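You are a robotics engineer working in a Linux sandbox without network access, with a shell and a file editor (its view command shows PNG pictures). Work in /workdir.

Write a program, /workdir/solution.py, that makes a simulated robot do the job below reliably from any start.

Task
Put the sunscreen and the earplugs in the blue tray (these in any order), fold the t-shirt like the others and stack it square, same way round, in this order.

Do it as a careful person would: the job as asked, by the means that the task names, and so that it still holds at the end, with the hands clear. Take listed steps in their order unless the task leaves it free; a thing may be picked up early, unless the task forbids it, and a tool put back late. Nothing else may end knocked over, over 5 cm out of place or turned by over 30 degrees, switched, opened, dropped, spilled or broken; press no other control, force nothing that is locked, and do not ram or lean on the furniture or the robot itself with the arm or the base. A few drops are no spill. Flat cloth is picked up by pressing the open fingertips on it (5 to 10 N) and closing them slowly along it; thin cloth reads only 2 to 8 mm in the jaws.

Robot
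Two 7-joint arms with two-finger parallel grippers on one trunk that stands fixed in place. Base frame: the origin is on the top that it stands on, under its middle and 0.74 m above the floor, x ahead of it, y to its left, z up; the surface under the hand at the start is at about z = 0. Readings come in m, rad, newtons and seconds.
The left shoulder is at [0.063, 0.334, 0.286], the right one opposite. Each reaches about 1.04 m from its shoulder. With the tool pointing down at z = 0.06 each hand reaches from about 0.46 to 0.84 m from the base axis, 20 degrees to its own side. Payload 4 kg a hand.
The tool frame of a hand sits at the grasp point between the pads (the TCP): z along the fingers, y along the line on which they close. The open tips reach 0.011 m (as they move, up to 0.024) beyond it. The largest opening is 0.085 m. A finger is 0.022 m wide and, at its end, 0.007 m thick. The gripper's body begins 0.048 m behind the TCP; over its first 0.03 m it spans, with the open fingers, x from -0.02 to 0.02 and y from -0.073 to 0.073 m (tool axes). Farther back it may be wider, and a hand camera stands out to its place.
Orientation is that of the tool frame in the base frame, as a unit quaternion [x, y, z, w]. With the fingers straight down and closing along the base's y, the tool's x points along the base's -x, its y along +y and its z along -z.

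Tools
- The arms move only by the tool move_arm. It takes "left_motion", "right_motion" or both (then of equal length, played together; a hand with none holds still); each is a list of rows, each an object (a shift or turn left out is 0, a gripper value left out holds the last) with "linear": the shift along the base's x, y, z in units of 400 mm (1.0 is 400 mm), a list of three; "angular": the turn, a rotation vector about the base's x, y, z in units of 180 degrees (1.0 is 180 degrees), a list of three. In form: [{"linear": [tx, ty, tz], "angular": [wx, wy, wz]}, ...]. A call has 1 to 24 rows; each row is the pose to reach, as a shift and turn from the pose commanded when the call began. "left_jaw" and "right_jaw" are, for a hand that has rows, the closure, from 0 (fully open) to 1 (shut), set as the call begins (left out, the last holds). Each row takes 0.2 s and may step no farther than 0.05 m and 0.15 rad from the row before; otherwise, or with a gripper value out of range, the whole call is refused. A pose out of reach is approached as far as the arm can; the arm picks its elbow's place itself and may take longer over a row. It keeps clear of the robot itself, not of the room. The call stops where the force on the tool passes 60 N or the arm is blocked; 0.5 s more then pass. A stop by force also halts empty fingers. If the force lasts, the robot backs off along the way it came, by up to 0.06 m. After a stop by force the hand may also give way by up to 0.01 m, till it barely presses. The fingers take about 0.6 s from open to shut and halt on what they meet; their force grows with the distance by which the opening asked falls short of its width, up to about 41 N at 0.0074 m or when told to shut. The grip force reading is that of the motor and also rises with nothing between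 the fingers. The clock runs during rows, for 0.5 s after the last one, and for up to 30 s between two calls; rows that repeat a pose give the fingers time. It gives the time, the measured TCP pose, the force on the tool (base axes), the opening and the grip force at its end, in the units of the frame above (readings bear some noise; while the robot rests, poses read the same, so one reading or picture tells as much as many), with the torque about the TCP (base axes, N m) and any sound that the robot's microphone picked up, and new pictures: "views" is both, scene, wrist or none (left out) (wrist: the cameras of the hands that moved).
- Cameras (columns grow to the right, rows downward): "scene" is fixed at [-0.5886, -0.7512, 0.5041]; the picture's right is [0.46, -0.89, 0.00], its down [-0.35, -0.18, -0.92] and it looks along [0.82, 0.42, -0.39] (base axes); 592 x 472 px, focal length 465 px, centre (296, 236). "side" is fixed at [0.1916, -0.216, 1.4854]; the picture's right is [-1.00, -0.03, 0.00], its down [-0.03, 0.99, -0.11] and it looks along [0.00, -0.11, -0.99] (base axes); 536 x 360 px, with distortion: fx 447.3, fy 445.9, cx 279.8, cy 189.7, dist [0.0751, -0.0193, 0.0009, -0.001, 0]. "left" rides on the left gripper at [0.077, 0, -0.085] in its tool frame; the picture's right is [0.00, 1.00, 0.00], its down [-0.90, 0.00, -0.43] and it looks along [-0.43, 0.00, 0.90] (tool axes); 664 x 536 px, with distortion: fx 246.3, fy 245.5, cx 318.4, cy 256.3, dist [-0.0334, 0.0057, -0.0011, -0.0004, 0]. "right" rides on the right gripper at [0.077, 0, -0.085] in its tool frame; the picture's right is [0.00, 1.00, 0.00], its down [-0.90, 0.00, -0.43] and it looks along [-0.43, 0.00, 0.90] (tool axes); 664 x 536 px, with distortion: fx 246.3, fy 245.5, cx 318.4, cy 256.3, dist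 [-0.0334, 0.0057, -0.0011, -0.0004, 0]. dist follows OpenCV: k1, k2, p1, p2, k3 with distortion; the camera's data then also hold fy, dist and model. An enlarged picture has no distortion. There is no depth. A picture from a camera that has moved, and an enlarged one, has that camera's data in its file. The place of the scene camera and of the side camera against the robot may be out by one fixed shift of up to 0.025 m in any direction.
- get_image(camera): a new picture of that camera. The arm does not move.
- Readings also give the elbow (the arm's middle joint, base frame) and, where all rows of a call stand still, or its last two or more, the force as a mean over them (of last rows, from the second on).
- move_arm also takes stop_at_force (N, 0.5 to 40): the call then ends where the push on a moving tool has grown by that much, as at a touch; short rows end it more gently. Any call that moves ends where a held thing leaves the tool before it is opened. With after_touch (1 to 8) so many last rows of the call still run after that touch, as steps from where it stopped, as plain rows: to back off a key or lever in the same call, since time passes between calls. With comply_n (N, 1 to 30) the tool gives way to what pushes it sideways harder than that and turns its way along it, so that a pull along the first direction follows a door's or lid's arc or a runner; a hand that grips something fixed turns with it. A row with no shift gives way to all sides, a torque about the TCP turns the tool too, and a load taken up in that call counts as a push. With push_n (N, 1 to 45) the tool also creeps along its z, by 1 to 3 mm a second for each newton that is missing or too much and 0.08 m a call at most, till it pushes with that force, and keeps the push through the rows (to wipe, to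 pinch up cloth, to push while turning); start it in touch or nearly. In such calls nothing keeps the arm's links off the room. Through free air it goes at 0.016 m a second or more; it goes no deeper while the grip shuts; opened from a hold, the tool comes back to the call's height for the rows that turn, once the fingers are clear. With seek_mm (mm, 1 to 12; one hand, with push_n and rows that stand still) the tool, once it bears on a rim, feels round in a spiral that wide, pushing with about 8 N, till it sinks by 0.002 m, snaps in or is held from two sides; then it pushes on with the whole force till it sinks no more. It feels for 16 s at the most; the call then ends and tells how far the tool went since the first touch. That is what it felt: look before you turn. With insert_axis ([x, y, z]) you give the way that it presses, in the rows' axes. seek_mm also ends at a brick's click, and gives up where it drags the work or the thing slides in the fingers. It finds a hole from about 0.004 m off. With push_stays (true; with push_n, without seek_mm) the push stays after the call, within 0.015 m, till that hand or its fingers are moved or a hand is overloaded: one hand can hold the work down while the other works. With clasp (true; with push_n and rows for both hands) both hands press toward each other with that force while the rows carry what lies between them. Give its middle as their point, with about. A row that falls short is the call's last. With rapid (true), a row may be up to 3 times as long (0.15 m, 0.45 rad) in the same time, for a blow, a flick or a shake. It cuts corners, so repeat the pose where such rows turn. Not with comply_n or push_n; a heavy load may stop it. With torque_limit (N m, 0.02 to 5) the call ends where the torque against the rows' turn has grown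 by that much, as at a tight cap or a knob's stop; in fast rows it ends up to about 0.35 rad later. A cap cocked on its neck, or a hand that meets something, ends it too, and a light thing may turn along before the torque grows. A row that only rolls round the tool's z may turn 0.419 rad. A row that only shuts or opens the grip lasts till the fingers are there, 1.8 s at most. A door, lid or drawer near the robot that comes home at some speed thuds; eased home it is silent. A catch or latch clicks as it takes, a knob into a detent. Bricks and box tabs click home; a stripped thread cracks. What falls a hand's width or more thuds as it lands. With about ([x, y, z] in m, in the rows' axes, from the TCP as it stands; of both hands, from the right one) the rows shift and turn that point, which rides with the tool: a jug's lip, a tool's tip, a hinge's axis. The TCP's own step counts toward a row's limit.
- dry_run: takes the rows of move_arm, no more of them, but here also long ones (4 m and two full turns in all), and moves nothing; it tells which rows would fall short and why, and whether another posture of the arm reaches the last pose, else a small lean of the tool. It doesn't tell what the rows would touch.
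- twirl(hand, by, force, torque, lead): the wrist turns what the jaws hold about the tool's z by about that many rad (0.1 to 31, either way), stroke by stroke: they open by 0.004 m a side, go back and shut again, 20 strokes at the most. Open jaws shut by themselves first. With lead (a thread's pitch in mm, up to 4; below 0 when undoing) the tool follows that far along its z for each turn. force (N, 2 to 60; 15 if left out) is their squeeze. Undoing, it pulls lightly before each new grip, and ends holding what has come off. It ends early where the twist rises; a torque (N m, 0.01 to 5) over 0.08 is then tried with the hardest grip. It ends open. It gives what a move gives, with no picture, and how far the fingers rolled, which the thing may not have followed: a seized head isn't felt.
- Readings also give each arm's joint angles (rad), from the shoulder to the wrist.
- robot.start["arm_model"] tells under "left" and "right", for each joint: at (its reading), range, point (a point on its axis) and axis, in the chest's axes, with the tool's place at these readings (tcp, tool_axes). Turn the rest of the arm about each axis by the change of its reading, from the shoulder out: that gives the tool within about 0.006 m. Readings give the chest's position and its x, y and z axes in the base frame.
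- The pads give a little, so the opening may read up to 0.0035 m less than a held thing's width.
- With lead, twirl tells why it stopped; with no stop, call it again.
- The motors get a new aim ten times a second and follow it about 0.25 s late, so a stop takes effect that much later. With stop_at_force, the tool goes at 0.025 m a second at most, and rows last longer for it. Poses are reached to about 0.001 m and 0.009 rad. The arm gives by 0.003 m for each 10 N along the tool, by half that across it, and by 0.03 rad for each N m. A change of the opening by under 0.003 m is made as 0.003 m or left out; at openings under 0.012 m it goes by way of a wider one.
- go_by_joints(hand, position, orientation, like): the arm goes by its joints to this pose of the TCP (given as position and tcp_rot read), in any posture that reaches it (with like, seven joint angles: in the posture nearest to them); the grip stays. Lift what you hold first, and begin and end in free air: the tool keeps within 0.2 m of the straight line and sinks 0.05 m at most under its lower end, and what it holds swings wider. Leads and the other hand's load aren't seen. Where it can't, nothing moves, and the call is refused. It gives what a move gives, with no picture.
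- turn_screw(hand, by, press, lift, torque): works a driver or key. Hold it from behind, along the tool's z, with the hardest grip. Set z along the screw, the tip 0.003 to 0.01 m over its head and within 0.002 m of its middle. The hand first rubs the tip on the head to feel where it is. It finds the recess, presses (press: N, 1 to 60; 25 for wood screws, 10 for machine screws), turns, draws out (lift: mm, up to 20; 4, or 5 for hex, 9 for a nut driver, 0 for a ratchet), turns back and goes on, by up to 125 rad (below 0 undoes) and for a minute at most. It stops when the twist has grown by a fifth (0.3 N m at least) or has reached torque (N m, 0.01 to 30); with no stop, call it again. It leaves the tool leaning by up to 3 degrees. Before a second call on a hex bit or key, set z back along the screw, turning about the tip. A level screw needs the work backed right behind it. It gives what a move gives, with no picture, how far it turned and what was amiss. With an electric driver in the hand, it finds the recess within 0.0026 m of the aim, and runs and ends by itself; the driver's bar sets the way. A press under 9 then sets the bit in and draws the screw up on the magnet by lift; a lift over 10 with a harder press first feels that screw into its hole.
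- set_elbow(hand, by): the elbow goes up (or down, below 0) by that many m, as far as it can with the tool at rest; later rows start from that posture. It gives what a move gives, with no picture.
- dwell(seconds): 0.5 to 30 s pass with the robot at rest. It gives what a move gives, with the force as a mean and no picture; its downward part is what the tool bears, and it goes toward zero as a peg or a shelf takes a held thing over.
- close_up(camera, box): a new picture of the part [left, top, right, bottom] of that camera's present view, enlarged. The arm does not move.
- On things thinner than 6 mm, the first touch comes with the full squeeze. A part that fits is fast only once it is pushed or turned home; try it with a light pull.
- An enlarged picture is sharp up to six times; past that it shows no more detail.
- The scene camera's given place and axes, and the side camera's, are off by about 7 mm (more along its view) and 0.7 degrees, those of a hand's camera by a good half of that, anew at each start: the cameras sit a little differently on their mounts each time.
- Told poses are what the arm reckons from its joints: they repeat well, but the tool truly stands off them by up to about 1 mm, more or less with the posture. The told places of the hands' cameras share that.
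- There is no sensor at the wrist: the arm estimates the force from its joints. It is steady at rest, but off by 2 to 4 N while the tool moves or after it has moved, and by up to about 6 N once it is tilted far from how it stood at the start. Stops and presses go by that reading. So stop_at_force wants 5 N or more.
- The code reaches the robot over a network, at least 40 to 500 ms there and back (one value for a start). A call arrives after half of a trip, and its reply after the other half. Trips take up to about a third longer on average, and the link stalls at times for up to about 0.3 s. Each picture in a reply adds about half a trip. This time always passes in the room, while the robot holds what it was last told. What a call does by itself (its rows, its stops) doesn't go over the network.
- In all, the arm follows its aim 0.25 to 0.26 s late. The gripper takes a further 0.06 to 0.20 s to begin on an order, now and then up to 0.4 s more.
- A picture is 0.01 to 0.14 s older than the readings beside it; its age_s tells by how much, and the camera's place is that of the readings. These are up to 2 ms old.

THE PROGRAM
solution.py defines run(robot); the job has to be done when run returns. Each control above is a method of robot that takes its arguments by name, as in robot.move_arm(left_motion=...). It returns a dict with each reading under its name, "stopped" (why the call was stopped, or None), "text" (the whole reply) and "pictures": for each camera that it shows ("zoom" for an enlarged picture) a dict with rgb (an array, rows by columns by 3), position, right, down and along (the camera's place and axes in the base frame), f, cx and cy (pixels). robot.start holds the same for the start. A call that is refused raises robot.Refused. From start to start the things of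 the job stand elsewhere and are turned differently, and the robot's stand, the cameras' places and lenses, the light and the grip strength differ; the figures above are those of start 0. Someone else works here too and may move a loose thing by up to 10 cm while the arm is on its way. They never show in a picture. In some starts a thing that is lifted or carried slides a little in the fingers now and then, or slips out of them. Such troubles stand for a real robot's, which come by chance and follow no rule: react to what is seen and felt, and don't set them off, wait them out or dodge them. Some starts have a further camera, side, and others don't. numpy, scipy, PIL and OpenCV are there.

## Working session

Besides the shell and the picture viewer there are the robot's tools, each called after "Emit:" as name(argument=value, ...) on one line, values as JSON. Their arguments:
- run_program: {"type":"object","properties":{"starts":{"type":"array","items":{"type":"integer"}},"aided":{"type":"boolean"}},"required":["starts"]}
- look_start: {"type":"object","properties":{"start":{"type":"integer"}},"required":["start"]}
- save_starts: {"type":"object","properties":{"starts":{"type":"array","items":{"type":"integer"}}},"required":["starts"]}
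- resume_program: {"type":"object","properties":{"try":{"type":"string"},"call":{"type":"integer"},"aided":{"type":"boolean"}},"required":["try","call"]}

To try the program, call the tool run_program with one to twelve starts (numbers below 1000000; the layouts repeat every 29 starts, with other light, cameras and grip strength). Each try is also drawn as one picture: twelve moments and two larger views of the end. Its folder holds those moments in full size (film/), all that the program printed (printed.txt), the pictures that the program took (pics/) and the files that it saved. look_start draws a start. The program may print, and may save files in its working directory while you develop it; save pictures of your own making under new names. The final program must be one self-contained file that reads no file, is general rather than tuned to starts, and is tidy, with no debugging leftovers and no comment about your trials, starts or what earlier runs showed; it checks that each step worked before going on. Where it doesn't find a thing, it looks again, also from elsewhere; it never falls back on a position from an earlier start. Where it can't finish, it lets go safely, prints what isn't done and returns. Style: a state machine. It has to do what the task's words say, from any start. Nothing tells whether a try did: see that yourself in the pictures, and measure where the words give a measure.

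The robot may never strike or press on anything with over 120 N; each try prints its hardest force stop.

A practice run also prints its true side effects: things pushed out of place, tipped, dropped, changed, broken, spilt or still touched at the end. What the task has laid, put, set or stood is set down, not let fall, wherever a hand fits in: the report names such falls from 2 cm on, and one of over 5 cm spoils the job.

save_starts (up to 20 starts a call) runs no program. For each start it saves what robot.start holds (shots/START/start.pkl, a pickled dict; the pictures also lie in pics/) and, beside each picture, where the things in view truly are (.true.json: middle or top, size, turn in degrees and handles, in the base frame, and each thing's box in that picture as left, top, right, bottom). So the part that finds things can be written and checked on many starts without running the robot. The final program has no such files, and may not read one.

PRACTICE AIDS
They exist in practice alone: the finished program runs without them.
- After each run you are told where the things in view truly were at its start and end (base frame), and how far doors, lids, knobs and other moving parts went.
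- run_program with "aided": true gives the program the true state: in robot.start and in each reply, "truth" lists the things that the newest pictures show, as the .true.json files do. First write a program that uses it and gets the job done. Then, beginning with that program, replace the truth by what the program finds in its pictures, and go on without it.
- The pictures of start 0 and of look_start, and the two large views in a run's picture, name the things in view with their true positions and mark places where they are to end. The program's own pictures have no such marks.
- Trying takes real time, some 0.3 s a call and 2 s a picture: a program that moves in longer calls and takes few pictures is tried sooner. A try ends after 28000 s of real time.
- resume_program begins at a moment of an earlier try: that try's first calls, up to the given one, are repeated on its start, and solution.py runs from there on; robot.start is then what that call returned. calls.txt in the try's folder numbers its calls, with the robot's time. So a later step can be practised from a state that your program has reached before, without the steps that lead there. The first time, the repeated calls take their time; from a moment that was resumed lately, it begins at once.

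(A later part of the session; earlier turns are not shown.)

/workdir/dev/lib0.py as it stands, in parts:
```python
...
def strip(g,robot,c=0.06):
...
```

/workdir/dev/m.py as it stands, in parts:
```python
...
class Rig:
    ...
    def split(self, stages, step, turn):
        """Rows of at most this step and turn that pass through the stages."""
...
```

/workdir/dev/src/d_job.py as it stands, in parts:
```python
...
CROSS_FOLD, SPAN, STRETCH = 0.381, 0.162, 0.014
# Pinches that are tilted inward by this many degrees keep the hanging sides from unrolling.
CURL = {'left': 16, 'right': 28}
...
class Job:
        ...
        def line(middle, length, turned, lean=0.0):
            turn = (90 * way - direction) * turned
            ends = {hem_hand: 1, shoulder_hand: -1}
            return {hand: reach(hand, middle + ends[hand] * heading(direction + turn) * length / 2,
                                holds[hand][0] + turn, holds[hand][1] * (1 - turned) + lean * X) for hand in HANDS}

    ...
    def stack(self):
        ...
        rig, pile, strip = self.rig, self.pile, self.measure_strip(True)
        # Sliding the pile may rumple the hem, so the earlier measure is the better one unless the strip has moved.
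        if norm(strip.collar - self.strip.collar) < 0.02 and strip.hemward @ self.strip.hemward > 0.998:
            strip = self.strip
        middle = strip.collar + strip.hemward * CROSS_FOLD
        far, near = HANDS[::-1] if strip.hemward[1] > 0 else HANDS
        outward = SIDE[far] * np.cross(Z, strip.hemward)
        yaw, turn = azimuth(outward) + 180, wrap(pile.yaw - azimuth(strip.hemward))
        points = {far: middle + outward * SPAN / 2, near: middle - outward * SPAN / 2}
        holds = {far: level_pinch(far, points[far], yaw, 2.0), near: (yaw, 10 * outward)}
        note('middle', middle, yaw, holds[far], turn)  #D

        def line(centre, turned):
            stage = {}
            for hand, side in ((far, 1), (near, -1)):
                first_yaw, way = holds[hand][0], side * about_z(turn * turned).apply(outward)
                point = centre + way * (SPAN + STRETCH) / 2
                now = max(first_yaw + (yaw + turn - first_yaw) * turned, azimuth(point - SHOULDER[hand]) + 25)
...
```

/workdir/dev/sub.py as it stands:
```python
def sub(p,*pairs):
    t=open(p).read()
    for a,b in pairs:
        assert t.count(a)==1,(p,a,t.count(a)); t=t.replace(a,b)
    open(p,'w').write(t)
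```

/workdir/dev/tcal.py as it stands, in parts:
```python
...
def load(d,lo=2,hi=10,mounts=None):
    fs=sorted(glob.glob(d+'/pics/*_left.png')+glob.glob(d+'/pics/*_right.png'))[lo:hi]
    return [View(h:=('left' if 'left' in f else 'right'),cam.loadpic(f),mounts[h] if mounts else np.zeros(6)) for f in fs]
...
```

```bash
cd /workdir/dev; python - <<'E'
import pickle,glob
f=sorted(glob.glob('/workdir/runs/024_*/stack1.pkl'))[1]
D=pickle.load(open(f,'rb')); T=D['truth']; T=T.get('things',T) if isinstance(T,dict) else T
print(f)
for t in T:
    if 'shirt' in t['name']: print(t)
E
tail -25 ../runs/024_*668/printed.txt | cut -c1-250; cat dbg.py | head -80
```

```text
/workdir/runs/024_start668/stack1.pkl
{'name': 'orange t-shirt', 'centre': [0.463, 0.513, 0.053], 'corners': [[0.28, 0.653, 0.033], [0.291, 0.367, 0.048], [0.608, 0.388, 0.058], [0.609, 0.646, 0.061]], 'top_z': 0.086, 'own_corners': [[0.377, 0.446, 0.041], [0.354, 0.584, 0.058], [0.373, 0.526, 0.046], [0.34, 0.499, 0.046]], 'lies_open': 0.29, 'neck': [0.271, 0.508, 0.041]}
{'name': 'folded orange t-shirt', 'centre': [0.44, 0.51, 0.029], 'size': [0.286, 0.372, 0.02], 'yaw': 95.0, 'tilt': 0, 'foot_top_z': [0.02, 0.039]}
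{'name': 'folded orange t-shirt', 'centre': [0.445, 0.516, 0.01], 'size': [0.286, 0.372, 0.02], 'yaw': 93.0, 'tilt': 0, 'foot_top_z': [0.0, 0.02]}
pinch right 7.7 3.9
pinch left 6.1 3.6
held [3.6, 3.6]
strip [0.684 0.262]
pinch right 8.0 8.1
pinch left 8.5 7.5
held [7.3, 7.3]
stack (array([-0.006,  0.008]), np.float64(-3.0)) [-0.009 -0.002  0.352  0.303  0.068]
Done.
import time, os, numpy as np, pickle
class S: f=None; t0=time.time(); n=0; truth={}; tag=''
def note(*a):
    if S.f is None: S.f=open('log.txt','w')
    print('     ',*[str(x).replace('\n',' / ') if not isinstance(x,np.ndarray) else np.round(x,4).tolist() for x in a],file=S.f,flush=True)
def saw(r):
    S.n+=1
    t=r.get('truth')
    if isinstance(t,dict): t=t.get('things',t)
    for x in t or []:
        if 'centre' in x:
            k=x['name']
            S.truth[k]=x
def trace(g):
    r=g.reply; saw(r)
    if S.f is None: S.f=open('log.txt','w')
    print(f"[{S.n-1} t={r['t']:.1f} w={time.time()-S.t0:.0f}]",*(f"| {h[0]} {np.round(r[h+'_position'],3).tolist()} F{np.round(r[h+'_contact_force'],1).tolist()} o{r[h+'_opening']*1000:.1f} g{r[h+'_gripper_force']:.0f}" for h in ('left','right')), r['stopped'] or '',*[l for l in r['text'].split('\n') if not l.startswith(('t:','left_','right_','chest','left joints','right joints','pictures','truth'))],flush=True,file=S.f)
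def variant(name):
    for i in range(100):
        try: os.close(os.open(f'/workdir/dev/lock_{name}_{i}',os.O_CREAT|os.O_EXCL)); print('variant',i,'wall',time.strftime('%H:%M:%S')); return i
        except FileExistsError: pass
def keep(job,view,top):
    import cv2
    p=job.pile
    if view is None: view=job.view('left')
    c=view.project(np.array([p.point(a*0.24,b*0.2,top) for a in (1,-1) for b in (1,-1)]))
    lo,hi=np.maximum(c.min(0),0),np.minimum(c.max(0),(663,535))
    r=job.rig.robot.close_up(camera='left',box=[int(lo[0]),int(lo[1]),int(hi[0]),int(hi[1])]); saw(r)
    S.k=getattr(S,'k',0)+1
    pickle.dump(dict(pic=r['pictures']['zoom'],mount=job.mounts['left'],pile=(p.centre,p.yaw,p.length,p.width,p.top),top=top,truth=r.get('truth'),all=S.truth),open(f'stack{S.k}.pkl','wb'))
def variants(job,V):
    if getattr(S,'v',None) is not None: return
    import var; S.v=var.choose(job,V)
def side_view(job,pose,back):
    g=job.rig
    try:
        up=(pose[0]+np.array([0,0,0.15]),pose[1])
        if g.swing('right',up) and g.move({'right':pose},opening={'right':0.0853}):
            r=g.robot.close_up(camera='right',box=[120,130,520,330]); saw(r)
            import cv2; cv2.imwrite(f'side{S.k}.png',r['pictures']['zoom']['rgb'][::-1,::-1,::-1].copy())
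            g.move({'right':up})
        g.swing('right',back)
    except Exception as e: note('side view',repr(e))

def hanging(job):
    g=job.rig; out={}
    if not hasattr(g.robot,'get_image'): return
    for h in ('left','right'):
        out[h]=g.picture(h); out[h+'_pose']=(g.pose(h)[0],g.pose(h)[1].as_quat())
    out['scene']=g.picture('scene'); out['mounts']=job.mounts; p=job.pile; out['pile']=(p.centre,p.yaw,p.length,p.width,p.top)
    pickle.dump(out,open('hang.pkl','wb'))
```

```bash
cd /workdir/dev; cat > tw.py <<'E'
import pickle,glob,re,sys,numpy as np,os
A={'A':[],'B':[]}
for run in sys.argv[1:]:
  rows=[]
  for f in sorted(glob.glob(f'/workdir/runs/{run}_*/stack1.pkl')):
    D=pickle.load(open(f,'rb')); T=D['truth']
    if not T: continue
    T=T.get('things',T) if isinstance(T,dict) else T
    s=[t for t in T if t['name']=='orange t-shirt'][0]; P=[t for t in T if t['name'].startswith('folded') and t['centre'][2]>0.02]
    if not P: continue
    c,y=np.array(P[0]['centre']),P[0]['yaw']-90
    a=np.radians(y); R=np.array([[np.cos(a),-np.sin(a)],[np.sin(a),np.cos(a)]])
    L=lambda p:np.round((np.atleast_2d(p)[:,:2]-c[:2])@R*1000).astype(int)
    ty='B' if D['all']['blue tray']['centre'][1]<-0.55 else 'A'
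    O=L(np.array(s['own_corners'])); e=L(D['pile'][0])[0]
    C=L(np.array(s['corners'])); q=lambda sx,sy:C[np.argmax(C[:,0]*sx+C[:,1]*sy)]
    l,r,fl,fr=q(-1,1),q(-1,-1),q(1,1),q(1,-1)
    A[ty].append(np.r_[O.ravel(),e,D['pile'][1]-y,L(np.array(s['neck']))[0],l,r,fl,fr])
    rows.append(f"{ty} s{f.split('/')[-2][9:]:4s} own {O.tolist()} pile est {e.tolist()} yaw err {D['pile'][1]-y:.1f} true {y:.1f}")
  print(run); print('\n'.join(sorted(rows)))
np.set_printoptions(linewidth=200,suppress=True)
print('own x4, pile err xy yaw, neck, shL, shR, foldL, foldR')
for k,v in A.items(): print(k,len(v),'\n',np.round(np.mean(v,0),1),'\n',np.round(np.std(v,0),1))
E
python tw.py 021 024
```

```text
021
A s610  own [[-93, -40], [-92, 80], [-79, 7], [-95, -21]] pile est [-5, 4] yaw err 0.5 true 3.0
A s611  own [[-113, -94], [-93, 46], [-63, -9], [-94, -15]] pile est [-2, 0] yaw err -0.5 true 3.0
A s612  own [[-103, -37], [-81, 60], [-81, -10], [-96, 1]] pile est [2, 1] yaw err 0.5 true 3.0
A s613  own [[-107, -73], [-80, 48], [-99, 14], [-103, -9]] pile est [-8, -2] yaw err -2.0 true 3.0
A s622  own [[-101, -77], [-81, 58], [-73, 17], [-87, -38]] pile est [3, 4] yaw err 1.5 true 3.0
A s624  own [[-90, -52], [-66, 47], [-66, -11], [-78, -16]] pile est [6, 2] yaw err 0.0 true 3.0
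B s609  own [[-101, -61], [-88, 44], [-89, 22], [-85, 0]] pile est [-1, -1] yaw err -1.6 true 2.0
B s616  own [[-99, -44], [-79, 44], [-87, 8], [-70, -3]] pile est [2, 2] yaw err 0.0 true 10.0
B s625  own [[-78, -46], [-98, 48], [-79, -9], [-102, -19]] pile est [4, 0] yaw err -1.4 true 3.0
B s626  own [[-96, -56], [-106, 61], [-77, -3], [-81, 28]] pile est [2, 2] yaw err -0.6 true -3.0
B s634  own [[-89, -34], [-74, 11], [-61, 7], [-84, 37]] pile est [4, 3] yaw err 0.4 true 5.0
B s635  own [[-81, -42], [-70, 42], [-75, 15], [-70, -21]] pile est [3, -1] yaw err -1.1 true -14.0
024
A s668  own [[-68, -58], [-79, 81], [-65, 22], [-101, -2]] pile est [0, -1] yaw err -1.0 true 5.0
A s670  own [[-65, -50], [-73, 34], [-91, -1], [-78, -28]] pile est [1, 3] yaw err 1.0 true 11.0
A s673  own [[-84, -64], [-85, 53], [-64, -10], [-84, -14]] pile est [3, 3] yaw err 0.0 true 3.0
A s679  own [[-120, -94], [-85, 46], [-66, 2], [-98, -23]] pile est [-3, -2] yaw err -1.0 true 4.0
A s681  own [[-72, -36], [-70, 33], [-84, -13], [-86, -1]] pile est [3, 1] yaw err -1.0 true 4.0
A s687  own [[-101, -82], [-86, 70], [-79, -12], [-101, -32]] pile est [-2, 0] yaw err -1.5 true 7.0
B s646  own [[-86, -54], [-74, 34], [-68, 1], [-88, -38]] pile est [3, 1] yaw err -0.2 true -3.0
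B s674  own [[-100, -57], [-81, 42], [-81, 10], [-73, -6]] pile est [3, 0] yaw err -0.5 true 10.0
B s676  own [[-72, -104], [-77, 63], [-80, -2], [-78, -21]] pile est [5, -1] yaw err -1.6 true 4.0
B s683  own [[-92, -67], [-88, 47], [-81, 8], [-72, -24]] pile est [5, 0] yaw err -0.3 true 3.0
B s684  own [[-91, -57], [-97, 72], [-80, 3], [-98, -2]] pile est [4, 5] yaw err 1.4 true -3.0
B s693  own [[-82, -46], [-92, 43], [-88, -4], [-82, -17]] pile est [2, 1] yaw err -1.0 true -14.0
own x4, pile err xy yaw, neck, shL, shR, foldL, foldR
A 12 
 [ -93.1  -63.1  -80.9   54.7  -75.8   -0.3  -91.8  -16.5   -0.2    1.1   -0.3 -170.8   10.  -153.9  157.9 -154.8 -136.   181.3  133.2  168.8 -125.7] 
 [17.1 20.1  7.8 15.2 11.2 12.   8.5 12.   3.8  2.1  1.   4.7 10.6  5.4  8.1  8.8  9.5  6.9  8.5  8.9  8.4]
B 12 
 [ -88.9  -55.7  -85.3   45.9  -78.8    4.7  -81.9   -7.2    3.     0.9   -0.5 -166.8   -8.9 -159.4  143.9 -150.  -147.4  177.2  132.8  179.3 -129.2] 
 [ 8.9 17.  10.8 14.8  7.7  8.4 10.  20.7  1.6  1.8  0.8  5.1  8.   6.   9.1  4.9  5.3  5.2  5.3  4.   6.7]
```

```bash
cd /workdir/dev; cp -r src src_024; python - <<'E'
from sub import sub
sub('src/d_job.py',
("""# Pinches that are tilted inward""","""# How much nearer to the collar a hand pinches when it is the far one, so that the two halves hang in line.
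SKEW = {'left': 0.0, 'right': 0.005}
# Pinches that are tilted inward"""),
("""        points = {far: middle + outward * SPAN / 2, near: middle - outward * SPAN / 2}
""","""        between = outward * SPAN - strip.hemward * SKEW[far]
        points = {far: middle + between / 2, near: middle - between / 2}
"""))
E
python build.py dev ../solution.py a_base b_see c_plan d_job; python -c "import ast;ast.parse(open('../solution.py').read())"
```

```text
(no output)
```

Emit:
run_program(starts=[698,701,706,707,714,715,717,718,719,720,723,724], aided=true)

```text
start 698: the program ran to its end; ended at 394 s after 179 calls; force stops 0; side effects: none; picture: runs/025_start698/film.png
truly, at the start (base frame, m): sunscreen middle [0.059, -0.099, 0.056], turned 32.0 degrees; blue tray top [0.44, -0.43, 0.004], turned 90.0 degrees; earplugs middle [0.18, -0.278, 0.023], turned 151.0 degrees; orange t-shirt middle [0.434, 0.035, 0.011], its own corners (two of the hem, then the upper outer ends) [[0.665, -0.246, 0.002], [0.637, 0.231, 0.001], [0.315, 0.401, 0.009], [0.354, -0.288, 0.001]], the middle of its top edge [0.236, 0.067, 0.002], 65% lying open; blue tray middle [0.44, -0.43, 0.02], turned 90.0 degrees; padlock middle [0.08, -0.17, 0.008], turned -93.0 degrees
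truly, at the end (base frame, m): sunscreen middle [0.384, -0.451, 0.06], turned -73.0 degrees; blue tray top [0.44, -0.43, 0.004], turned 90.0 degrees; earplugs middle [0.494, -0.427, 0.027], turned 120.0 degrees; orange t-shirt middle [0.485, 0.647, 0.052], its own corners (two of the hem, then the upper outer ends) [[0.394, 0.584, 0.042], [0.354, 0.717, 0.044], [0.382, 0.63, 0.043], [0.37, 0.631, 0.059]], the middle of its top edge [0.297, 0.625, 0.041], 31% lying open; blue tray middle [0.44, -0.43, 0.02], turned 90.0 degrees; folded orange t-shirt middle [0.467, 0.632, 0.029], turned 97.0 degrees
pinch right 6.6 3.9
pinch left 6.4 4.5
held [3.9, 3.9]
strip [0.69  0.262]
pinch right 9.0 7.6
pinch left 9.8 6.7
held [6.7, 6.4]
stack (array([-0.006,  0.012]), np.float64(0.0)) [-0.007  0.007  0.365  0.316  0.064]
Not done: the t-shirt is not square with the pile.

start 701: the program ran to its end; ended at 397 s after 180 calls; force stops 0; side effects: none; picture: runs/025_start701/film.png
truly, at the start (base frame, m): sunscreen middle [0.047, 0.128, 0.056], turned 22.0 degrees; blue tray top [0.44, -0.33, 0.004], turned 90.0 degrees; earplugs middle [0.224, -0.259, 0.023], turned -135.0 degrees; orange t-shirt middle [0.42, 0.127, 0.011], its own corners (two of the hem, then the upper outer ends) [[0.667, -0.14, 0.002], [0.611, 0.334, 0.001], [0.28, 0.485, 0.009], [0.359, -0.201, 0.001]], the middle of its top edge [0.221, 0.147, 0.002], 65% lying open; blue tray middle [0.44, -0.33, 0.02], turned 90.0 degrees
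truly, at the end (base frame, m): sunscreen middle [0.386, -0.353, 0.06], turned -68.0 degrees; blue tray top [0.44, -0.33, 0.004], turned 90.0 degrees; earplugs middle [0.494, -0.327, 0.027], turned -165.0 degrees; orange t-shirt middle [0.457, 0.714, 0.053], its own corners (two of the hem, then the upper outer ends) [[0.358, 0.626, 0.044], [0.33, 0.764, 0.044], [0.348, 0.699, 0.04], [0.346, 0.683, 0.052]], the middle of its top edge [0.268, 0.66, 0.041], 29% lying open; blue tray middle [0.44, -0.33, 0.02], turned 90.0 degrees
pinch right 7.8 4.4
pinch left 5.0 4.4
held [4.4, 4.0]
strip [0.69  0.256]
pinch right 9.8 7.5
pinch left 8.0 6.8
held [6.8, 7.2]
stack (array([-0.006,  0.002]), np.float64(4.0)) [-0.013 -0.002  0.362  0.3    0.06 ]
Done.

start 706: the program ran to its end; ended at 381 s after 181 calls; force stops 0; side effects: none; picture: runs/025_start706/film.png
truly, at the start (base frame, m): sunscreen middle [0.027, 0.188, 0.056], turned 127.0 degrees; blue tray top [0.44, -0.33, 0.004], turned 90.0 degrees; earplugs middle [0.173, -0.218, 0.023], turned 42.0 degrees; orange t-shirt middle [0.396, 0.137, 0.011], its own corners (two of the hem, then the upper outer ends) [[0.625, -0.146, 0.002], [0.601, 0.331, 0.001], [0.281, 0.504, 0.009], [0.314, -0.185, 0.001]], the middle of its top edge [0.199, 0.171, 0.002], 65% lying open; blue tray middle [0.44, -0.33, 0.02], turned 90.0 degrees
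truly, at the end (base frame, m): sunscreen middle [0.384, -0.354, 0.06], turned 36.0 degrees; blue tray top [0.44, -0.33, 0.004], turned 90.0 degrees; earplugs middle [0.494, -0.328, 0.027], turned -4.0 degrees; orange t-shirt middle [0.493, 0.715, 0.053], its own corners (two of the hem, then the upper outer ends) [[0.372, 0.619, 0.041], [0.389, 0.755, 0.043], [0.389, 0.69, 0.041], [0.382, 0.7, 0.056]], the middle of its top edge [0.301, 0.698, 0.041], 30% lying open; blue tray middle [0.44, -0.33, 0.02], turned 90.0 degrees
pinch right 7.3 5.7
pinch left 6.3 4.4
held [4.7, 3.6]
strip [0.693 0.267]
pinch right 8.3 7.5
pinch left 10.0 7.3
held [7.3, 6.5]
stack (array([-0.   ,  0.012]), np.float64(1.5)) [-0.008  0.007  0.359  0.302  0.062]
Done.

start 707: the program ran to its end; ended at 336 s after 168 calls; force stops 0; side effects: none; picture: runs/025_start707/film.png
truly, at the start (base frame, m): sunscreen middle [0.17, -0.387, 0.056], turned 78.0 degrees; blue tray top [0.44, -0.73, 0.004], turned 90.0 degrees; earplugs middle [0.107, -0.592, 0.023], turned -154.0 degrees; orange t-shirt middle [0.417, -0.252, 0.011], its own corners (two of the hem, then the upper outer ends) [[0.656, -0.526, 0.002], [0.614, -0.05, 0.002], [0.287, 0.11, 0.009], [0.347, -0.578, 0.001]], the middle of its top edge [0.218, -0.226, 0.002], 66% lying open; padlock middle [0.08, -0.47, 0.008], turned -93.0 degrees
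truly, at the end (base frame, m): sunscreen middle [0.386, -0.756, 0.06], turned 108.0 degrees; blue tray top [0.44, -0.73, 0.004], turned 90.0 degrees; earplugs middle [0.495, -0.73, 0.027], turned -94.0 degrees; orange t-shirt middle [0.464, 0.334, 0.054], its own corners (two of the hem, then the upper outer ends) [[0.361, 0.274, 0.044], [0.368, 0.364, 0.055], [0.359, 0.312, 0.043], [0.353, 0.316, 0.061]], the middle of its top edge [0.286, 0.298, 0.043], 29% lying open; folded orange t-shirt middle [0.438, 0.328, 0.029], turned 96.0 degrees; folded orange t-shirt middle [0.443, 0.334, 0.01], turned 93.0 degrees; blue tray middle [0.44, -0.73, 0.02], turned 90.0 degrees; padlock middle [0.08, -0.47, 0.008], turned -93.0 degrees
pinch left 8.1 5.2
pinch right 5.5 4.0
held [3.6, 4.0]
strip [0.686 0.276]
pinch left 8.6 7.2
pinch right 9.5 6.4
held [6.8, 6.4]
stack (array([0.004, 0.004]), np.float64(2.0)) [-0.     0.004  0.364  0.295  0.064]
Done.

start 714: the program ran to its end; ended at 394 s after 182 calls; force stops 0; side effects: none; picture: runs/025_start714/film.png
truly, at the start (base frame, m): sunscreen middle [0.153, 0.155, 0.056], turned 80.0 degrees; blue tray top [0.44, -0.33, 0.004], turned 90.0 degrees; earplugs middle [0.081, 0.061, 0.023], turned -14.0 degrees; orange t-shirt middle [0.404, 0.13, 0.011], its own corners (two of the hem, then the upper outer ends) [[0.638, -0.149, 0.002], [0.606, 0.328, 0.001], [0.282, 0.495, 0.009], [0.328, -0.194, 0.001]], the middle of its top edge [0.207, 0.16, 0.002], 65% lying open; blue tray middle [0.44, -0.33, 0.02], turned 90.0 degrees
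truly, at the end (base frame, m): sunscreen middle [0.384, -0.352, 0.06], turned 8.0 degrees; blue tray top [0.44, -0.33, 0.004], turned 90.0 degrees; earplugs middle [0.494, -0.328, 0.027], turned -90.0 degrees; orange t-shirt middle [0.424, 0.708, 0.053], its own corners (two of the hem, then the upper outer ends) [[0.29, 0.629, 0.043], [0.33, 0.787, 0.044], [0.332, 0.717, 0.041], [0.323, 0.741, 0.058]], the middle of its top edge [0.234, 0.738, 0.041], 30% lying open; blue tray middle [0.44, -0.33, 0.02], turned 90.0 degrees
pinch right 7.3 3.5
pinch left 6.2 4.3
held [3.5, 3.5]
strip [0.693 0.266]
pinch right 8.5 7.0
pinch left 8.7 8.2
held [7.4, 7.4]
stack (array([-0.008,  0.004]), np.float64(0.5)) [-0.009 -0.     0.363  0.301  0.064]
Done.

start 715: the program ran to its end; ended at 424 s after 208 calls; force stops 0; side effects: none; picture: runs/025_start715/film.png
truly, at the start (base frame, m): sunscreen middle [0.114, 0.041, 0.056], turned 114.0 degrees; blue tray top [0.44, -0.43, 0.004], turned 90.0 degrees; earplugs middle [-0.006, -0.23, 0.023], turned -112.0 degrees; orange t-shirt middle [0.413, 0.034, 0.011], its own corners (two of the hem, then the upper outer ends) [[0.65, -0.242, 0.002], [0.612, 0.234, 0.001], [0.286, 0.397, 0.009], [0.34, -0.291, 0.001]], the middle of its top edge [0.215, 0.062, 0.002], 65% lying open; blue tray middle [0.44, -0.43, 0.02], turned 90.0 degrees
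truly, at the end (base frame, m): sunscreen middle [0.386, -0.459, 0.06], turned 24.0 degrees; blue tray top [0.44, -0.43, 0.004], turned 90.0 degrees; earplugs middle [0.496, -0.432, 0.027], turned 113.0 degrees; orange t-shirt middle [0.465, 0.595, 0.053], its own corners (two of the hem, then the upper outer ends) [[0.344, 0.55, 0.047], [0.341, 0.674, 0.043], [0.362, 0.579, 0.047], [0.364, 0.598, 0.06]], the middle of its top edge [0.279, 0.602, 0.041], 29% lying open; blue tray middle [0.44, -0.43, 0.02], turned 90.0 degrees; folded orange t-shirt middle [0.439, 0.594, 0.029], turned 85.0 degrees; folded orange t-shirt middle [0.444, 0.597, 0.01], turned 83.0 degrees
pinch right 6.2 5.3
pinch left 5.3 4.0
held [4.0, 3.6]
strip [0.696 0.258]
pinch right 8.3 8.0
pinch left 8.7 8.4
held [8.0, 8.0]
stack (array([0.006, 0.004]), np.float64(3.0)) [0.004 0.005 0.362 0.303 0.062]
Done.

start 717: the program ran to its end; ended at 390 s after 180 calls; force stops 0; side effects: none; picture: runs/025_start717/film.png
truly, at the start (base frame, m): sunscreen middle [0.046, 0.141, 0.056], turned -161.0 degrees; blue tray top [0.44, -0.33, 0.004], turned 90.0 degrees; earplugs middle [0.191, -0.084, 0.023], turned 29.0 degrees; orange t-shirt middle [0.43, 0.137, 0.011], its own corners (two of the hem, then the upper outer ends) [[0.659, -0.146, 0.002], [0.635, 0.331, 0.001], [0.315, 0.504, 0.009], [0.348, -0.185, 0.001]], the middle of its top edge [0.233, 0.171, 0.002], 65% lying open; blue tray middle [0.44, -0.33, 0.02], turned 90.0 degrees
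truly, at the end (base frame, m): sunscreen middle [0.385, -0.354, 0.06], turned 108.0 degrees; blue tray top [0.44, -0.33, 0.004], turned 90.0 degrees; earplugs middle [0.495, -0.329, 0.027], turned -31.0 degrees; orange t-shirt middle [0.402, 0.746, 0.053], its own corners (two of the hem, then the upper outer ends) [[0.319, 0.672, 0.043], [0.292, 0.758, 0.047], [0.313, 0.701, 0.04], [0.299, 0.721, 0.056]], the middle of its top edge [0.212, 0.686, 0.041], 30% lying open; blue tray middle [0.44, -0.33, 0.02], turned 90.0 degrees
pinch right 8.3 4.0
pinch left 5.9 4.0
held [3.6, 4.0]
strip [0.694 0.258]
pinch right 9.7 11.5
pinch left 8.0 7.6
held [7.1, 9.7]
stack (array([-0.003,  0.01 ]), np.float64(3.5)) [-0.007  0.004  0.364  0.296  0.064]
Done.

start 718: the program ran to its end; ended at 405 s after 179 calls; force stops 0; side effects: none; picture: runs/025_start718/film.png
truly, at the start (base frame, m): sunscreen middle [0.168, 0.048, 0.056], turned 58.0 degrees; blue tray top [0.44, -0.33, 0.004], turned 90.0 degrees; earplugs middle [0.092, -0.216, 0.023], turned 7.0 degrees; orange t-shirt middle [0.384, 0.135, 0.011], its own corners (two of the hem, then the upper outer ends) [[0.628, -0.135, 0.002], [0.577, 0.34, 0.001], [0.248, 0.494, 0.009], [0.32, -0.192, 0.001]], the middle of its top edge [0.185, 0.157, 0.002], 65% lying open; blue tray middle [0.44, -0.33, 0.02], turned 90.0 degrees
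truly, at the end (base frame, m): sunscreen middle [0.385, -0.354, 0.06], turned -17.0 degrees; blue tray top [0.44, -0.33, 0.004], turned 90.0 degrees; earplugs middle [0.497, -0.327, 0.027], turned -68.0 degrees; orange t-shirt middle [0.417, 0.726, 0.051], its own corners (two of the hem, then the upper outer ends) [[0.299, 0.636, 0.043], [0.302, 0.768, 0.045], [0.305, 0.718, 0.046], [0.318, 0.694, 0.055]], the middle of its top edge [0.228, 0.722, 0.041], 31% lying open; blue tray middle [0.44, -0.33, 0.02], turned 90.0 degrees
pinch right 6.0 3.6
pinch left 5.0 3.3
held [3.3, 3.6]
strip [0.691 0.259]
pinch right 8.0 8.3
pinch left 8.0 8.3
held [7.9, 7.6]
stack (array([-0.002,  0.012]), np.float64(1.5)) [-0.006  0.006  0.359  0.309  0.066]
Done.

start 719: the program ran to its end; ended at 422 s after 207 calls; force stops 0; side effects: none; picture: runs/025_start719/film.png
truly, at the start (base frame, m): sunscreen middle [0.008, 0.213, 0.056], turned 94.0 degrees; blue tray top [0.44, -0.33, 0.004], turned 90.0 degrees; earplugs middle [0.233, -0.234, 0.023], turned 128.0 degrees; orange t-shirt middle [0.434, 0.14, 0.011], its own corners (two of the hem, then the upper outer ends) [[0.662, -0.144, 0.002], [0.64, 0.333, 0.001], [0.32, 0.507, 0.009], [0.351, -0.182, 0.001]], the middle of its top edge [0.238, 0.174, 0.002], 65% lying open; blue tray middle [0.44, -0.33, 0.02], turned 90.0 degrees
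truly, at the end (base frame, m): sunscreen middle [0.384, -0.353, 0.06], turned -11.0 degrees; blue tray top [0.44, -0.33, 0.004], turned 90.0 degrees; earplugs middle [0.495, -0.328, 0.027], turned 98.0 degrees; orange t-shirt middle [0.436, 0.718, 0.053], its own corners (two of the hem, then the upper outer ends) [[0.339, 0.644, 0.047], [0.331, 0.737, 0.049], [0.327, 0.681, 0.041], [0.336, 0.732, 0.059]], the middle of its top edge [0.241, 0.699, 0.041], 29% lying open; blue tray middle [0.44, -0.33, 0.02], turned 90.0 degrees; padlock middle [0.08, -0.07, 0.008], turned -93.0 degrees
pinch right 6.7 3.6
pinch left 6.7 4.4
held [4.1, 3.6]
strip [0.692 0.259]
pinch right 8.5 6.0
pinch left 8.8 7.1
held [7.1, 6.0]
stack (array([-0.006,  0.008]), np.float64(0.0)) [-0.014  0.011  0.357  0.296  0.068]
Done.

start 720: the program ran to its end; ended at 344 s after 179 calls; force stops 0; side effects: none; picture: runs/025_start720/film.png
truly, at the start (base frame, m): sunscreen middle [0.132, 0.031, 0.056], turned -141.0 degrees; blue tray top [0.44, -0.33, 0.004], turned 90.0 degrees; earplugs middle [0.065, -0.187, 0.023], turned 146.0 degrees; orange t-shirt middle [0.39, 0.13, 0.011], its own corners (two of the hem, then the upper outer ends) [[0.626, -0.146, 0.002], [0.589, 0.33, 0.001], [0.264, 0.493, 0.009], [0.317, -0.195, 0.001]], the middle of its top edge [0.192, 0.158, 0.002], 65% lying open; blue tray middle [0.44, -0.33, 0.02], turned 90.0 degrees
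truly, at the end (base frame, m): sunscreen middle [0.386, -0.354, 0.06], turned 144.0 degrees; blue tray top [0.44, -0.33, 0.004], turned 90.0 degrees; earplugs middle [0.497, -0.331, 0.027], turned 86.0 degrees; orange t-shirt middle [0.493, 0.696, 0.051], its own corners (two of the hem, then the upper outer ends) [[0.368, 0.577, 0.048], [0.385, 0.747, 0.044], [0.389, 0.669, 0.047], [0.381, 0.695, 0.05]], the middle of its top edge [0.296, 0.686, 0.041], 31% lying open; blue tray middle [0.44, -0.33, 0.02], turned 90.0 degrees
pinch right 6.0 6.7
pinch left 5.0 4.5
held [3.8, 3.5]
strip [0.694 0.269]
pinch right 8.0 9.0
pinch left 8.0 7.7
held [7.7, 5.8]
stack (array([-0.01 ,  0.008]), np.float64(2.5)) [-0.009 -0.     0.371  0.305  0.06 ]
Done.

start 723: the program ran to its end; ended at 454 s after 211 calls; force stops 0; side effects: none; picture: runs/025_start723/film.png
truly, at the start (base frame, m): sunscreen middle [0.138, 0.008, 0.056], turned -165.0 degrees; blue tray top [0.44, -0.33, 0.004], turned 90.0 degrees; earplugs middle [0.127, -0.202, 0.023], turned 132.0 degrees; orange t-shirt middle [0.406, 0.122, 0.011], its own corners (two of the hem, then the upper outer ends) [[0.65, -0.147, 0.002], [0.599, 0.327, 0.001], [0.269, 0.481, 0.009], [0.342, -0.205, 0.001]], the middle of its top edge [0.207, 0.144, 0.002], 65% lying open; blue tray middle [0.44, -0.33, 0.02], turned 90.0 degrees
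truly, at the end (base frame, m): sunscreen middle [0.386, -0.353, 0.06], turned 114.0 degrees; blue tray top [0.44, -0.33, 0.004], turned 90.0 degrees; earplugs middle [0.495, -0.33, 0.027], turned 72.0 degrees; orange t-shirt middle [0.437, 0.725, 0.055], its own corners (two of the hem, then the upper outer ends) [[0.341, 0.625, 0.043], [0.333, 0.736, 0.045], [0.325, 0.688, 0.047], [0.336, 0.685, 0.063]], the middle of its top edge [0.257, 0.676, 0.041], 29% lying open; blue tray middle [0.44, -0.33, 0.02], turned 90.0 degrees
Trouble: a move ended early: stopped in row 4 (right hand): the held thing left the tool; the commanded pose is now the measured one.
pinch right 6.0 6.5
pinch left 5.2 5.1
held [3.5, 3.5]
strip [0.695 0.264]
pinch right 8.7 8.9
pinch left 8.0 7.6
held [7.6, 8.1]
stack (array([0.009, 0.011]), np.float64(4.0)) [0.002 0.005 0.357 0.307 0.068]
Done.

start 724: the program ran to its end; ended at 343 s after 180 calls; force stops 0; side effects: none; picture: runs/025_start724/film.png
truly, at the start (base frame, m): sunscreen middle [0.161, 0.175, 0.056], turned 118.0 degrees; blue tray top [0.44, -0.33, 0.004], turned 90.0 degrees; earplugs middle [0.108, -0.205, 0.023], turned -32.0 degrees; orange t-shirt middle [0.395, 0.132, 0.011], its own corners (two of the hem, then the upper outer ends) [[0.619, -0.156, 0.002], [0.604, 0.322, 0.001], [0.286, 0.5, 0.009], [0.308, -0.19, 0.001]], the middle of its top edge [0.199, 0.169, 0.002], 65% lying open; blue tray middle [0.44, -0.33, 0.02], turned 90.0 degrees
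truly, at the end (base frame, m): sunscreen middle [0.384, -0.351, 0.06], turned 43.0 degrees; blue tray top [0.44, -0.33, 0.004], turned 90.0 degrees; earplugs middle [0.494, -0.326, 0.027], turned -107.0 degrees; orange t-shirt middle [0.396, 0.729, 0.054], its own corners (two of the hem, then the upper outer ends) [[0.309, 0.658, 0.048], [0.267, 0.782, 0.043], [0.31, 0.682, 0.04], [0.297, 0.726, 0.046]], the middle of its top edge [0.21, 0.68, 0.041], 29% lying open; blue tray middle [0.44, -0.33, 0.02], turned 90.0 degrees
pinch right 9.2 3.6
pinch left 5.0 6.1
held [3.6, 3.6]
strip [0.689 0.256]
pinch right 9.0 8.0
pinch left 8.0 8.0
held [7.6, 7.2]
stack (array([-0.002,  0.012]), np.float64(2.0)) [-0.009  0.008  0.361  0.292  0.066]
Done.
```

```bash
cd /workdir/dev; python tz.py 025; python tw.py 025 | tail -7; python st.py 025 4 0.0012
```

```text
025
A                s698  shL  154 z 49 shR -154 z 53 | fold  145 -116 x 181 177 | neck -169   11 | top 77 open 0.30 r7.6 l6.7
A                s701  shL  135 z 44 shR -154 z 41 | fold  137 -120 x 174 174 | neck -172  -14 | top 81 open 0.29 r7.5 l6.8
A                s706  shL  160 z 27 shR -139 z 47 | fold  130 -120 x 185 167 | neck -173    4 | top 79 open 0.30 r7.5 l7.3
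A                s714  shL  137 z 49 shR -139 z 41 | fold  119 -133 x 188 171 | neck -169    3 | top 78 open 0.30 r7.0 l8.2
A                s715  shL  142 z 49 shR -148 z 45 | fold  130 -124 x 190 178 | neck -160   -7 | top 79 open 0.29 r8.0 l8.4
A                s717  shL  148 z 33 shR -140 z 49 | fold  136 -121 x 186 181 | neck -172   -1 | top 80 open 0.30 r11.5 l7.6
A                s718  shL  172 z 21 shR -148 z 38 | fold  132 -122 x 190 167 | neck -167    7 | top 81 open 0.31 r8.3 l8.3
A                s719  shL  167 z 28 shR -126 z 48 | fold  115 -131 x 191 167 | neck -174    4 | top 81 open 0.29 r6.0 l7.1
A                s720  shL  144 z 47 shR -150 z 53 | fold  139 -114 x 190 176 | neck -175   -5 | top 75 open 0.31 r9.0 l7.7
A                s723  shL  158 z 35 shR -156 z 43 | fold  135 -113 x 185 181 | neck -158   -2 | top 84 open 0.28 r8.9 l7.6
A                s724  shL  155 z 35 shR -133 z 46 | fold  134 -103 x 184 186 | neck -166   -1 | top 85 open 0.29 r8.0 l8.0
B                s707  shL  141 z 61 shR -144 z 40 | fold  136 -133 x 188 181 | neck -154  -14 | top 84 open 0.29 l7.2 r6.4
own x4, pile err xy yaw, neck, shL, shR, foldL, foldR
A 11 
 [ -90.   -67.6  -87.6   61.6  -81.9   -8.9  -83.5    4.8    2.4    1.6    0.  -168.6   -0.1 -154.6  152.  -146.5 -144.3  185.8  132.   175.  -119.7] 
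 [11.6 22.3  9.6 18.7  8.6 11.3  7.7 14.6  2.6  2.3  1.   5.3  6.7  9.  11.4 10.3  9.2  4.8  8.2  6.1  8. ]
B 1 
 [ -82.   -46.   -66.    43.   -80.    -8.   -86.    -3.     5.     1.     0.3 -154.   -14.  -150.   141.  -141.  -144.   188.   136.   181.  -133. ] 
 [0. 0. 0. 0. 0. 0. 0. 0. 0. 0. 0. 0. 0. 0. 0. 0. 0. 0. 0. 0. 0.]
```

View /workdir/dev/o.png

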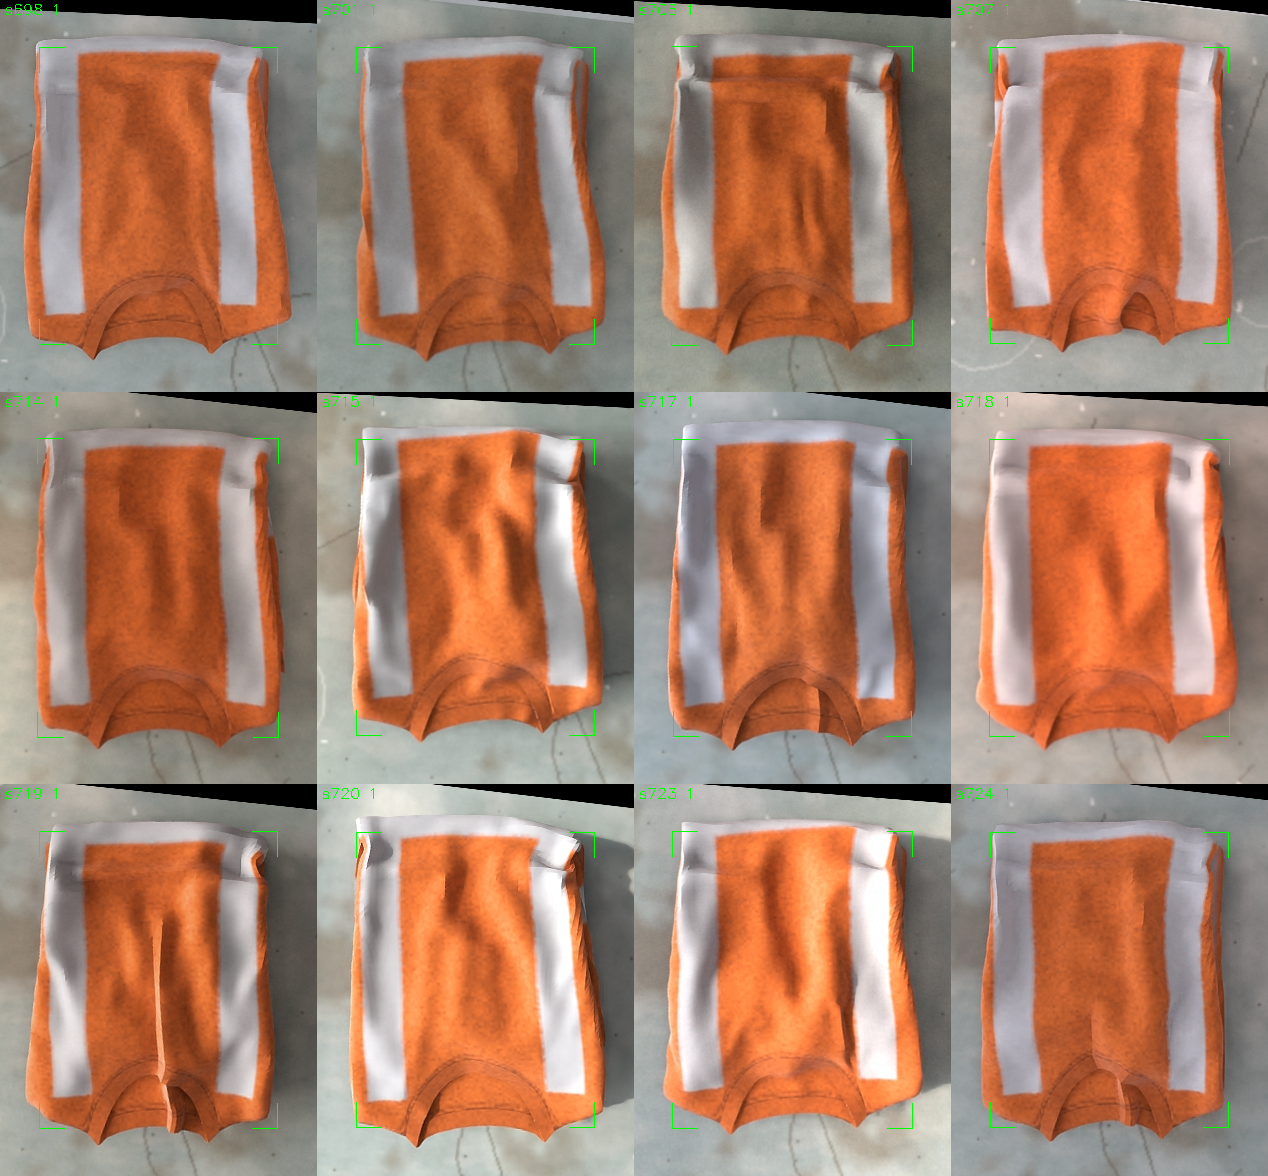

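```bash
cd /workdir/dev; cat > ty.py <<'E'
import pickle,glob,re,sys,numpy as np,os
allr=[]
for run in sys.argv[1:]:
  rows=[]
  for f in sorted(glob.glob(f'/workdir/runs/{run}_*/stack1.pkl')):
    D=pickle.load(open(f,'rb')); T=D['truth']
    if not T: continue
    T=T.get('things',T) if isinstance(T,dict) else T
    s=[t for t in T if t['name']=='orange t-shirt'][0]; P=[t for t in T if t['name'].startswith('folded') and t['centre'][2]>0.02]
    c,y=(np.array(P[0]['centre']),P[0]['yaw']-90) if P else (D['pile'][0]-[0.004,0,0],D['pile'][1])
    a=np.radians(y); R=np.array([[np.cos(a),-np.sin(a)],[np.sin(a),np.cos(a)]])
    L=lambda p:np.round((np.atleast_2d(p)[:,:2]-c[:2])@R*1000).astype(int)
    ty='B' if D['all']['blue tray']['centre'][1]<-0.55 else 'A'
    C=L(np.array(s['corners'])); q=lambda sx,sy:C[np.argmax(C[:,0]*sx+C[:,1]*sy)]
    l,r,fl,fr=q(-1,1),q(-1,-1),q(1,1),q(1,-1)
    t=open(f.rsplit('/',1)[0]+'/printed.txt').read()
    m=re.search(r'strip \[([\d.]+) +([\d.]+)',t); k=re.search(r'stack .*\[(.*)\]',t)
    if not m or not k: continue
    rows.append((ty=='B',float(m[2])*1000,fl[1]-fr[1],l[1]-r[1],float(k[1].split()[3])*1000,s['top_z']*1000))
  rows=np.array(rows); allr+=rows.tolist()
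  for b in (0,1):
    v=rows[rows[:,0]==b][:,1:]
    if len(v): print(run,'AB'[b],len(v),'strip fold shoulder box top',np.round(v.mean(0)),np.round(v.std(0)))
a=np.array(allr)
for j,n in ((2,'fold'),(3,'shoulder'),(4,'box')): print(n,np.round(np.polyfit(a[:,1]-270,a[:,j],1),2),np.round(np.corrcoef(a[:,1],a[:,j])[0,1],2))
E
python ty.py 017 018 019 020 021 022 024 025; for d in src_020 src_021 src_022; do grep -h -E "^(CROSS_FOLD|CURL|FOLD_FROM|ZIGZAG)" $d/d_job.py; echo; done
```

```text
FOLD_FROM_HEM_CORNER, FOLD_FROM_MIDDLE, FOLD_LINE = 0.106, 0.133, 0.636
ZIGZAG_OUT = ((0.043, 0.518), (0.043, 0.518), (0.043, 0.498), (0.163, 0.388), (0.288, 0.303))
ZIGZAG_BACK = ((0.206, 0.241), (0.091, 0.126), (0.0, 0.033))
CROSS_FOLD, SPAN, STRETCH = 0.381, 0.175, 0.014
CURL = 18

FOLD_FROM_HEM_CORNER, FOLD_FROM_MIDDLE, FOLD_LINE = 0.106, 0.133, 0.636
ZIGZAG_OUT = ((0.043, 0.518), (0.043, 0.518), (0.043, 0.498), (0.163, 0.388), (0.288, 0.303))
ZIGZAG_BACK = ((0.206, 0.241), (0.091, 0.126), (0.0, 0.033))
CROSS_FOLD, SPAN, STRETCH = 0.381, 0.162, 0.014
CURL = {'left': 16, 'right': 28}

FOLD_FROM_HEM_CORNER, FOLD_FROM_MIDDLE, FOLD_LINE = 0.106, 0.133, 0.636
ZIGZAG = (0.275, 0.275)
CROSS_FOLD, SPAN, STRETCH = 0.381, 0.162, 0.014
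CURL = {'left': 16, 'right': 28}
Traceback (most recent call last):
  File "/workdir/dev/ty.py", line 19, in <module>
    rows.append((ty=='B',float(m[2])*1000,fl[1]-fr[1],l[1]-r[1],float(k[1].split()[3])*1000,s['top_z']*1000))
                                                                      ~~~~~~~~~~~~^^^
IndexError: list index out of range
```

```bash
cd /workdir/dev; sed -i 's/if not m or not k: continue/if not m or not k or len(k[1].split())<5: continue/; s/  rows=np.array(rows); allr/  if not rows: continue\n  rows=np.array(rows); allr/' ty.py; python ty.py 017 018 019 020 021 022 024 025; grep -h "^stack" ../runs/019_*/printed.txt | head -3; grep -h "'slices'\|slices" ../runs/025_start7{18,23,14}/log.txt | cut -c1-700
```

```text
020 A 7 strip fold shoulder box top [268. 260. 295. 301.  80.] [4. 7. 9. 8. 2.]
020 B 5 strip fold shoulder box top [266. 262. 309. 317.  79.] [2. 6. 7. 7. 1.]
021 A 6 strip fold shoulder box top [270. 264. 296. 304.  81.] [ 3.  6. 12.  8.  4.]
021 B 6 strip fold shoulder box top [267. 263. 292. 303.  81.] [4. 6. 3. 4. 2.]
022 A 6 strip fold shoulder box top [257. 248. 286. 292.  81.] [6. 6. 9. 5. 3.]
022 B 5 strip fold shoulder box top [254. 251. 289. 301.  78.] [ 4.  3. 10. 14.  4.]
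024 A 6 strip fold shoulder box top [262. 254. 292. 296.  81.] [ 3.  2. 12.  6.  4.]
024 B 6 strip fold shoulder box top [265. 261. 291. 301.  80.] [ 3.  4. 11.  6.  1.]
025 A 11 strip fold shoulder box top [261. 252. 296. 302.  80.] [ 4.  6. 12.  6.  3.]
025 B 1 strip fold shoulder box top [276. 269. 285. 295.  84.] [0. 0. 0. 0. 0.]
fold [  0.78 262.01] 0.61
shoulder [1.8000e-01 2.9503e+02] 0.1
box [2.4000e-01 3.0316e+02] 0.16
stack (array([-0.002, -0.002]), np.float64(1.0)) [0.36  0.288 0.064]
stack (array([-0.004,  0.006]), np.float64(1.5)) [0.345 0.281 0.068]
stack (array([-0.01 ,  0.004]), np.float64(2.5)) [0.349 0.286 0.066]
      slices [(-32, 7, 252), (-31, 7, 252), (-30, 8, 253), (-29, 8, 253), (7, 1, 254), (8, 0, 261), (9, -2, 263), (10, -2, 263), (11, -3, 262), (12, -2, 261), (13, -6, 254), (18, -4, 259), (19, -4, 259), (20, -5, 259), (21, -5, 258), (22, -4, 259), (23, -3, 260), (24, -2, 264), (25, -1, 266), (26, -1, 266), (27, 0, 267), (28, 0, 267), (29, 1, 266), (30, 1, 266), (31, 1, 261), (32, 1, 261), (33, -6, 247)]
      slices [(-29, 15, 228), (-28, 8, 250), (-27, 8, 252), (-26, 8, 253), (-25, 7, 251), (11, 1, 268), (12, 1, 268), (13, 0, 265), (14, 0, 265), (15, 0, 265), (16, -1, 264), (20, 0, 269), (21, -1, 273), (22, -2, 270), (23, -2, 273), (24, 1, 278), (25, 1, 282), (26, 0, 283)]
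      slices [(-32, 9, 246), (-31, 9, 246), (-30, 10, 252), (-29, 9, 252), (8, -1, 258), (9, -1, 258), (10, -2, 260), (11, -3, 260), (12, -3, 260), (13, -5, 252), (18, -1, 264), (19, -2, 264), (20, -2, 264), (21, -1, 266), (22, -1, 268), (23, -1, 268), (24, 0, 270), (25, -1, 270), (26, 1, 270), (27, 0, 270), (28, 0, 270), (29, 0, 270), (30, -1, 270), (31, 1, 270), (32, 1, 270), (33, 0, 270), (34, -8, 254)]
      slices [(-27, 13, 236), (-26, 16, 249), (-25, 16, 252), (-24, 15, 253), (-23, 15, 253), (13, -2, 263), (14, -2, 263), (15, -3, 263), (16, -3, 263), (17, -4, 263), (22, -5, 266), (23, -1, 274), (24, -1, 281), (25, -3, 274), (26, -1, 278), (27, 0, 283), (28, 0, 283), (29, 0, 283)]
      slices [(-32, 3, 244), (-31, 3, 248), (-30, 4, 250), (-29, 3, 252), (7, 6, 262), (8, 4, 266), (9, 3, 268), (10, 2, 268), (11, 2, 268), (12, 1, 270), (18, 1, 270), (19, 1, 270), (20, 0, 270), (21, -1, 272), (22, -1, 272), (23, 0, 270), (24, 0, 270), (25, 0, 270), (26, 1, 272), (27, 2, 270), (28, 3, 268), (29, 3, 266), (30, 4, 264), (31, 5, 262), (32, 4, 260), (33, 5, 258), (34, -1, 246)]
      slices [(-31, -9, 224), (-30, -17, 246), (-29, -15, 251), (-28, -16, 252), (-27, -39, 205), (-26, -39, 207), (-25, -39, 207), (-24, -38, 207), (-23, -37, 209), (-22, -36, 209), (-21, -35, 209), (-20, -34, 211), (-19, -33, 211), (-18, -32, 213), (-17, -31, 213), (-16, -31, 213), (-15, -31, 210), (-14, -29, 213), (-13, -28, 210), (-12, -27, 211), (-11, -28, 209), (-10, -27, 209), (-9, -27, 209), (-8, -26, 209), (-7, -26, 209), (-6, -25, 209), (-5, -24, 209), (-4, -24, 209), (-3, -23, 209), (-2, -23, 209), (-1, -23, 211), (0, -23, 211), (1, -22, 211), (2, -21, 211), (3, -22, 212), (9, 10, 264), (10, 7, 270), (11, 7, 269), (12, 7, 269), (13, 6, 268), (19, 5, 275), (20, 4, 276), (21, 3, 277
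```

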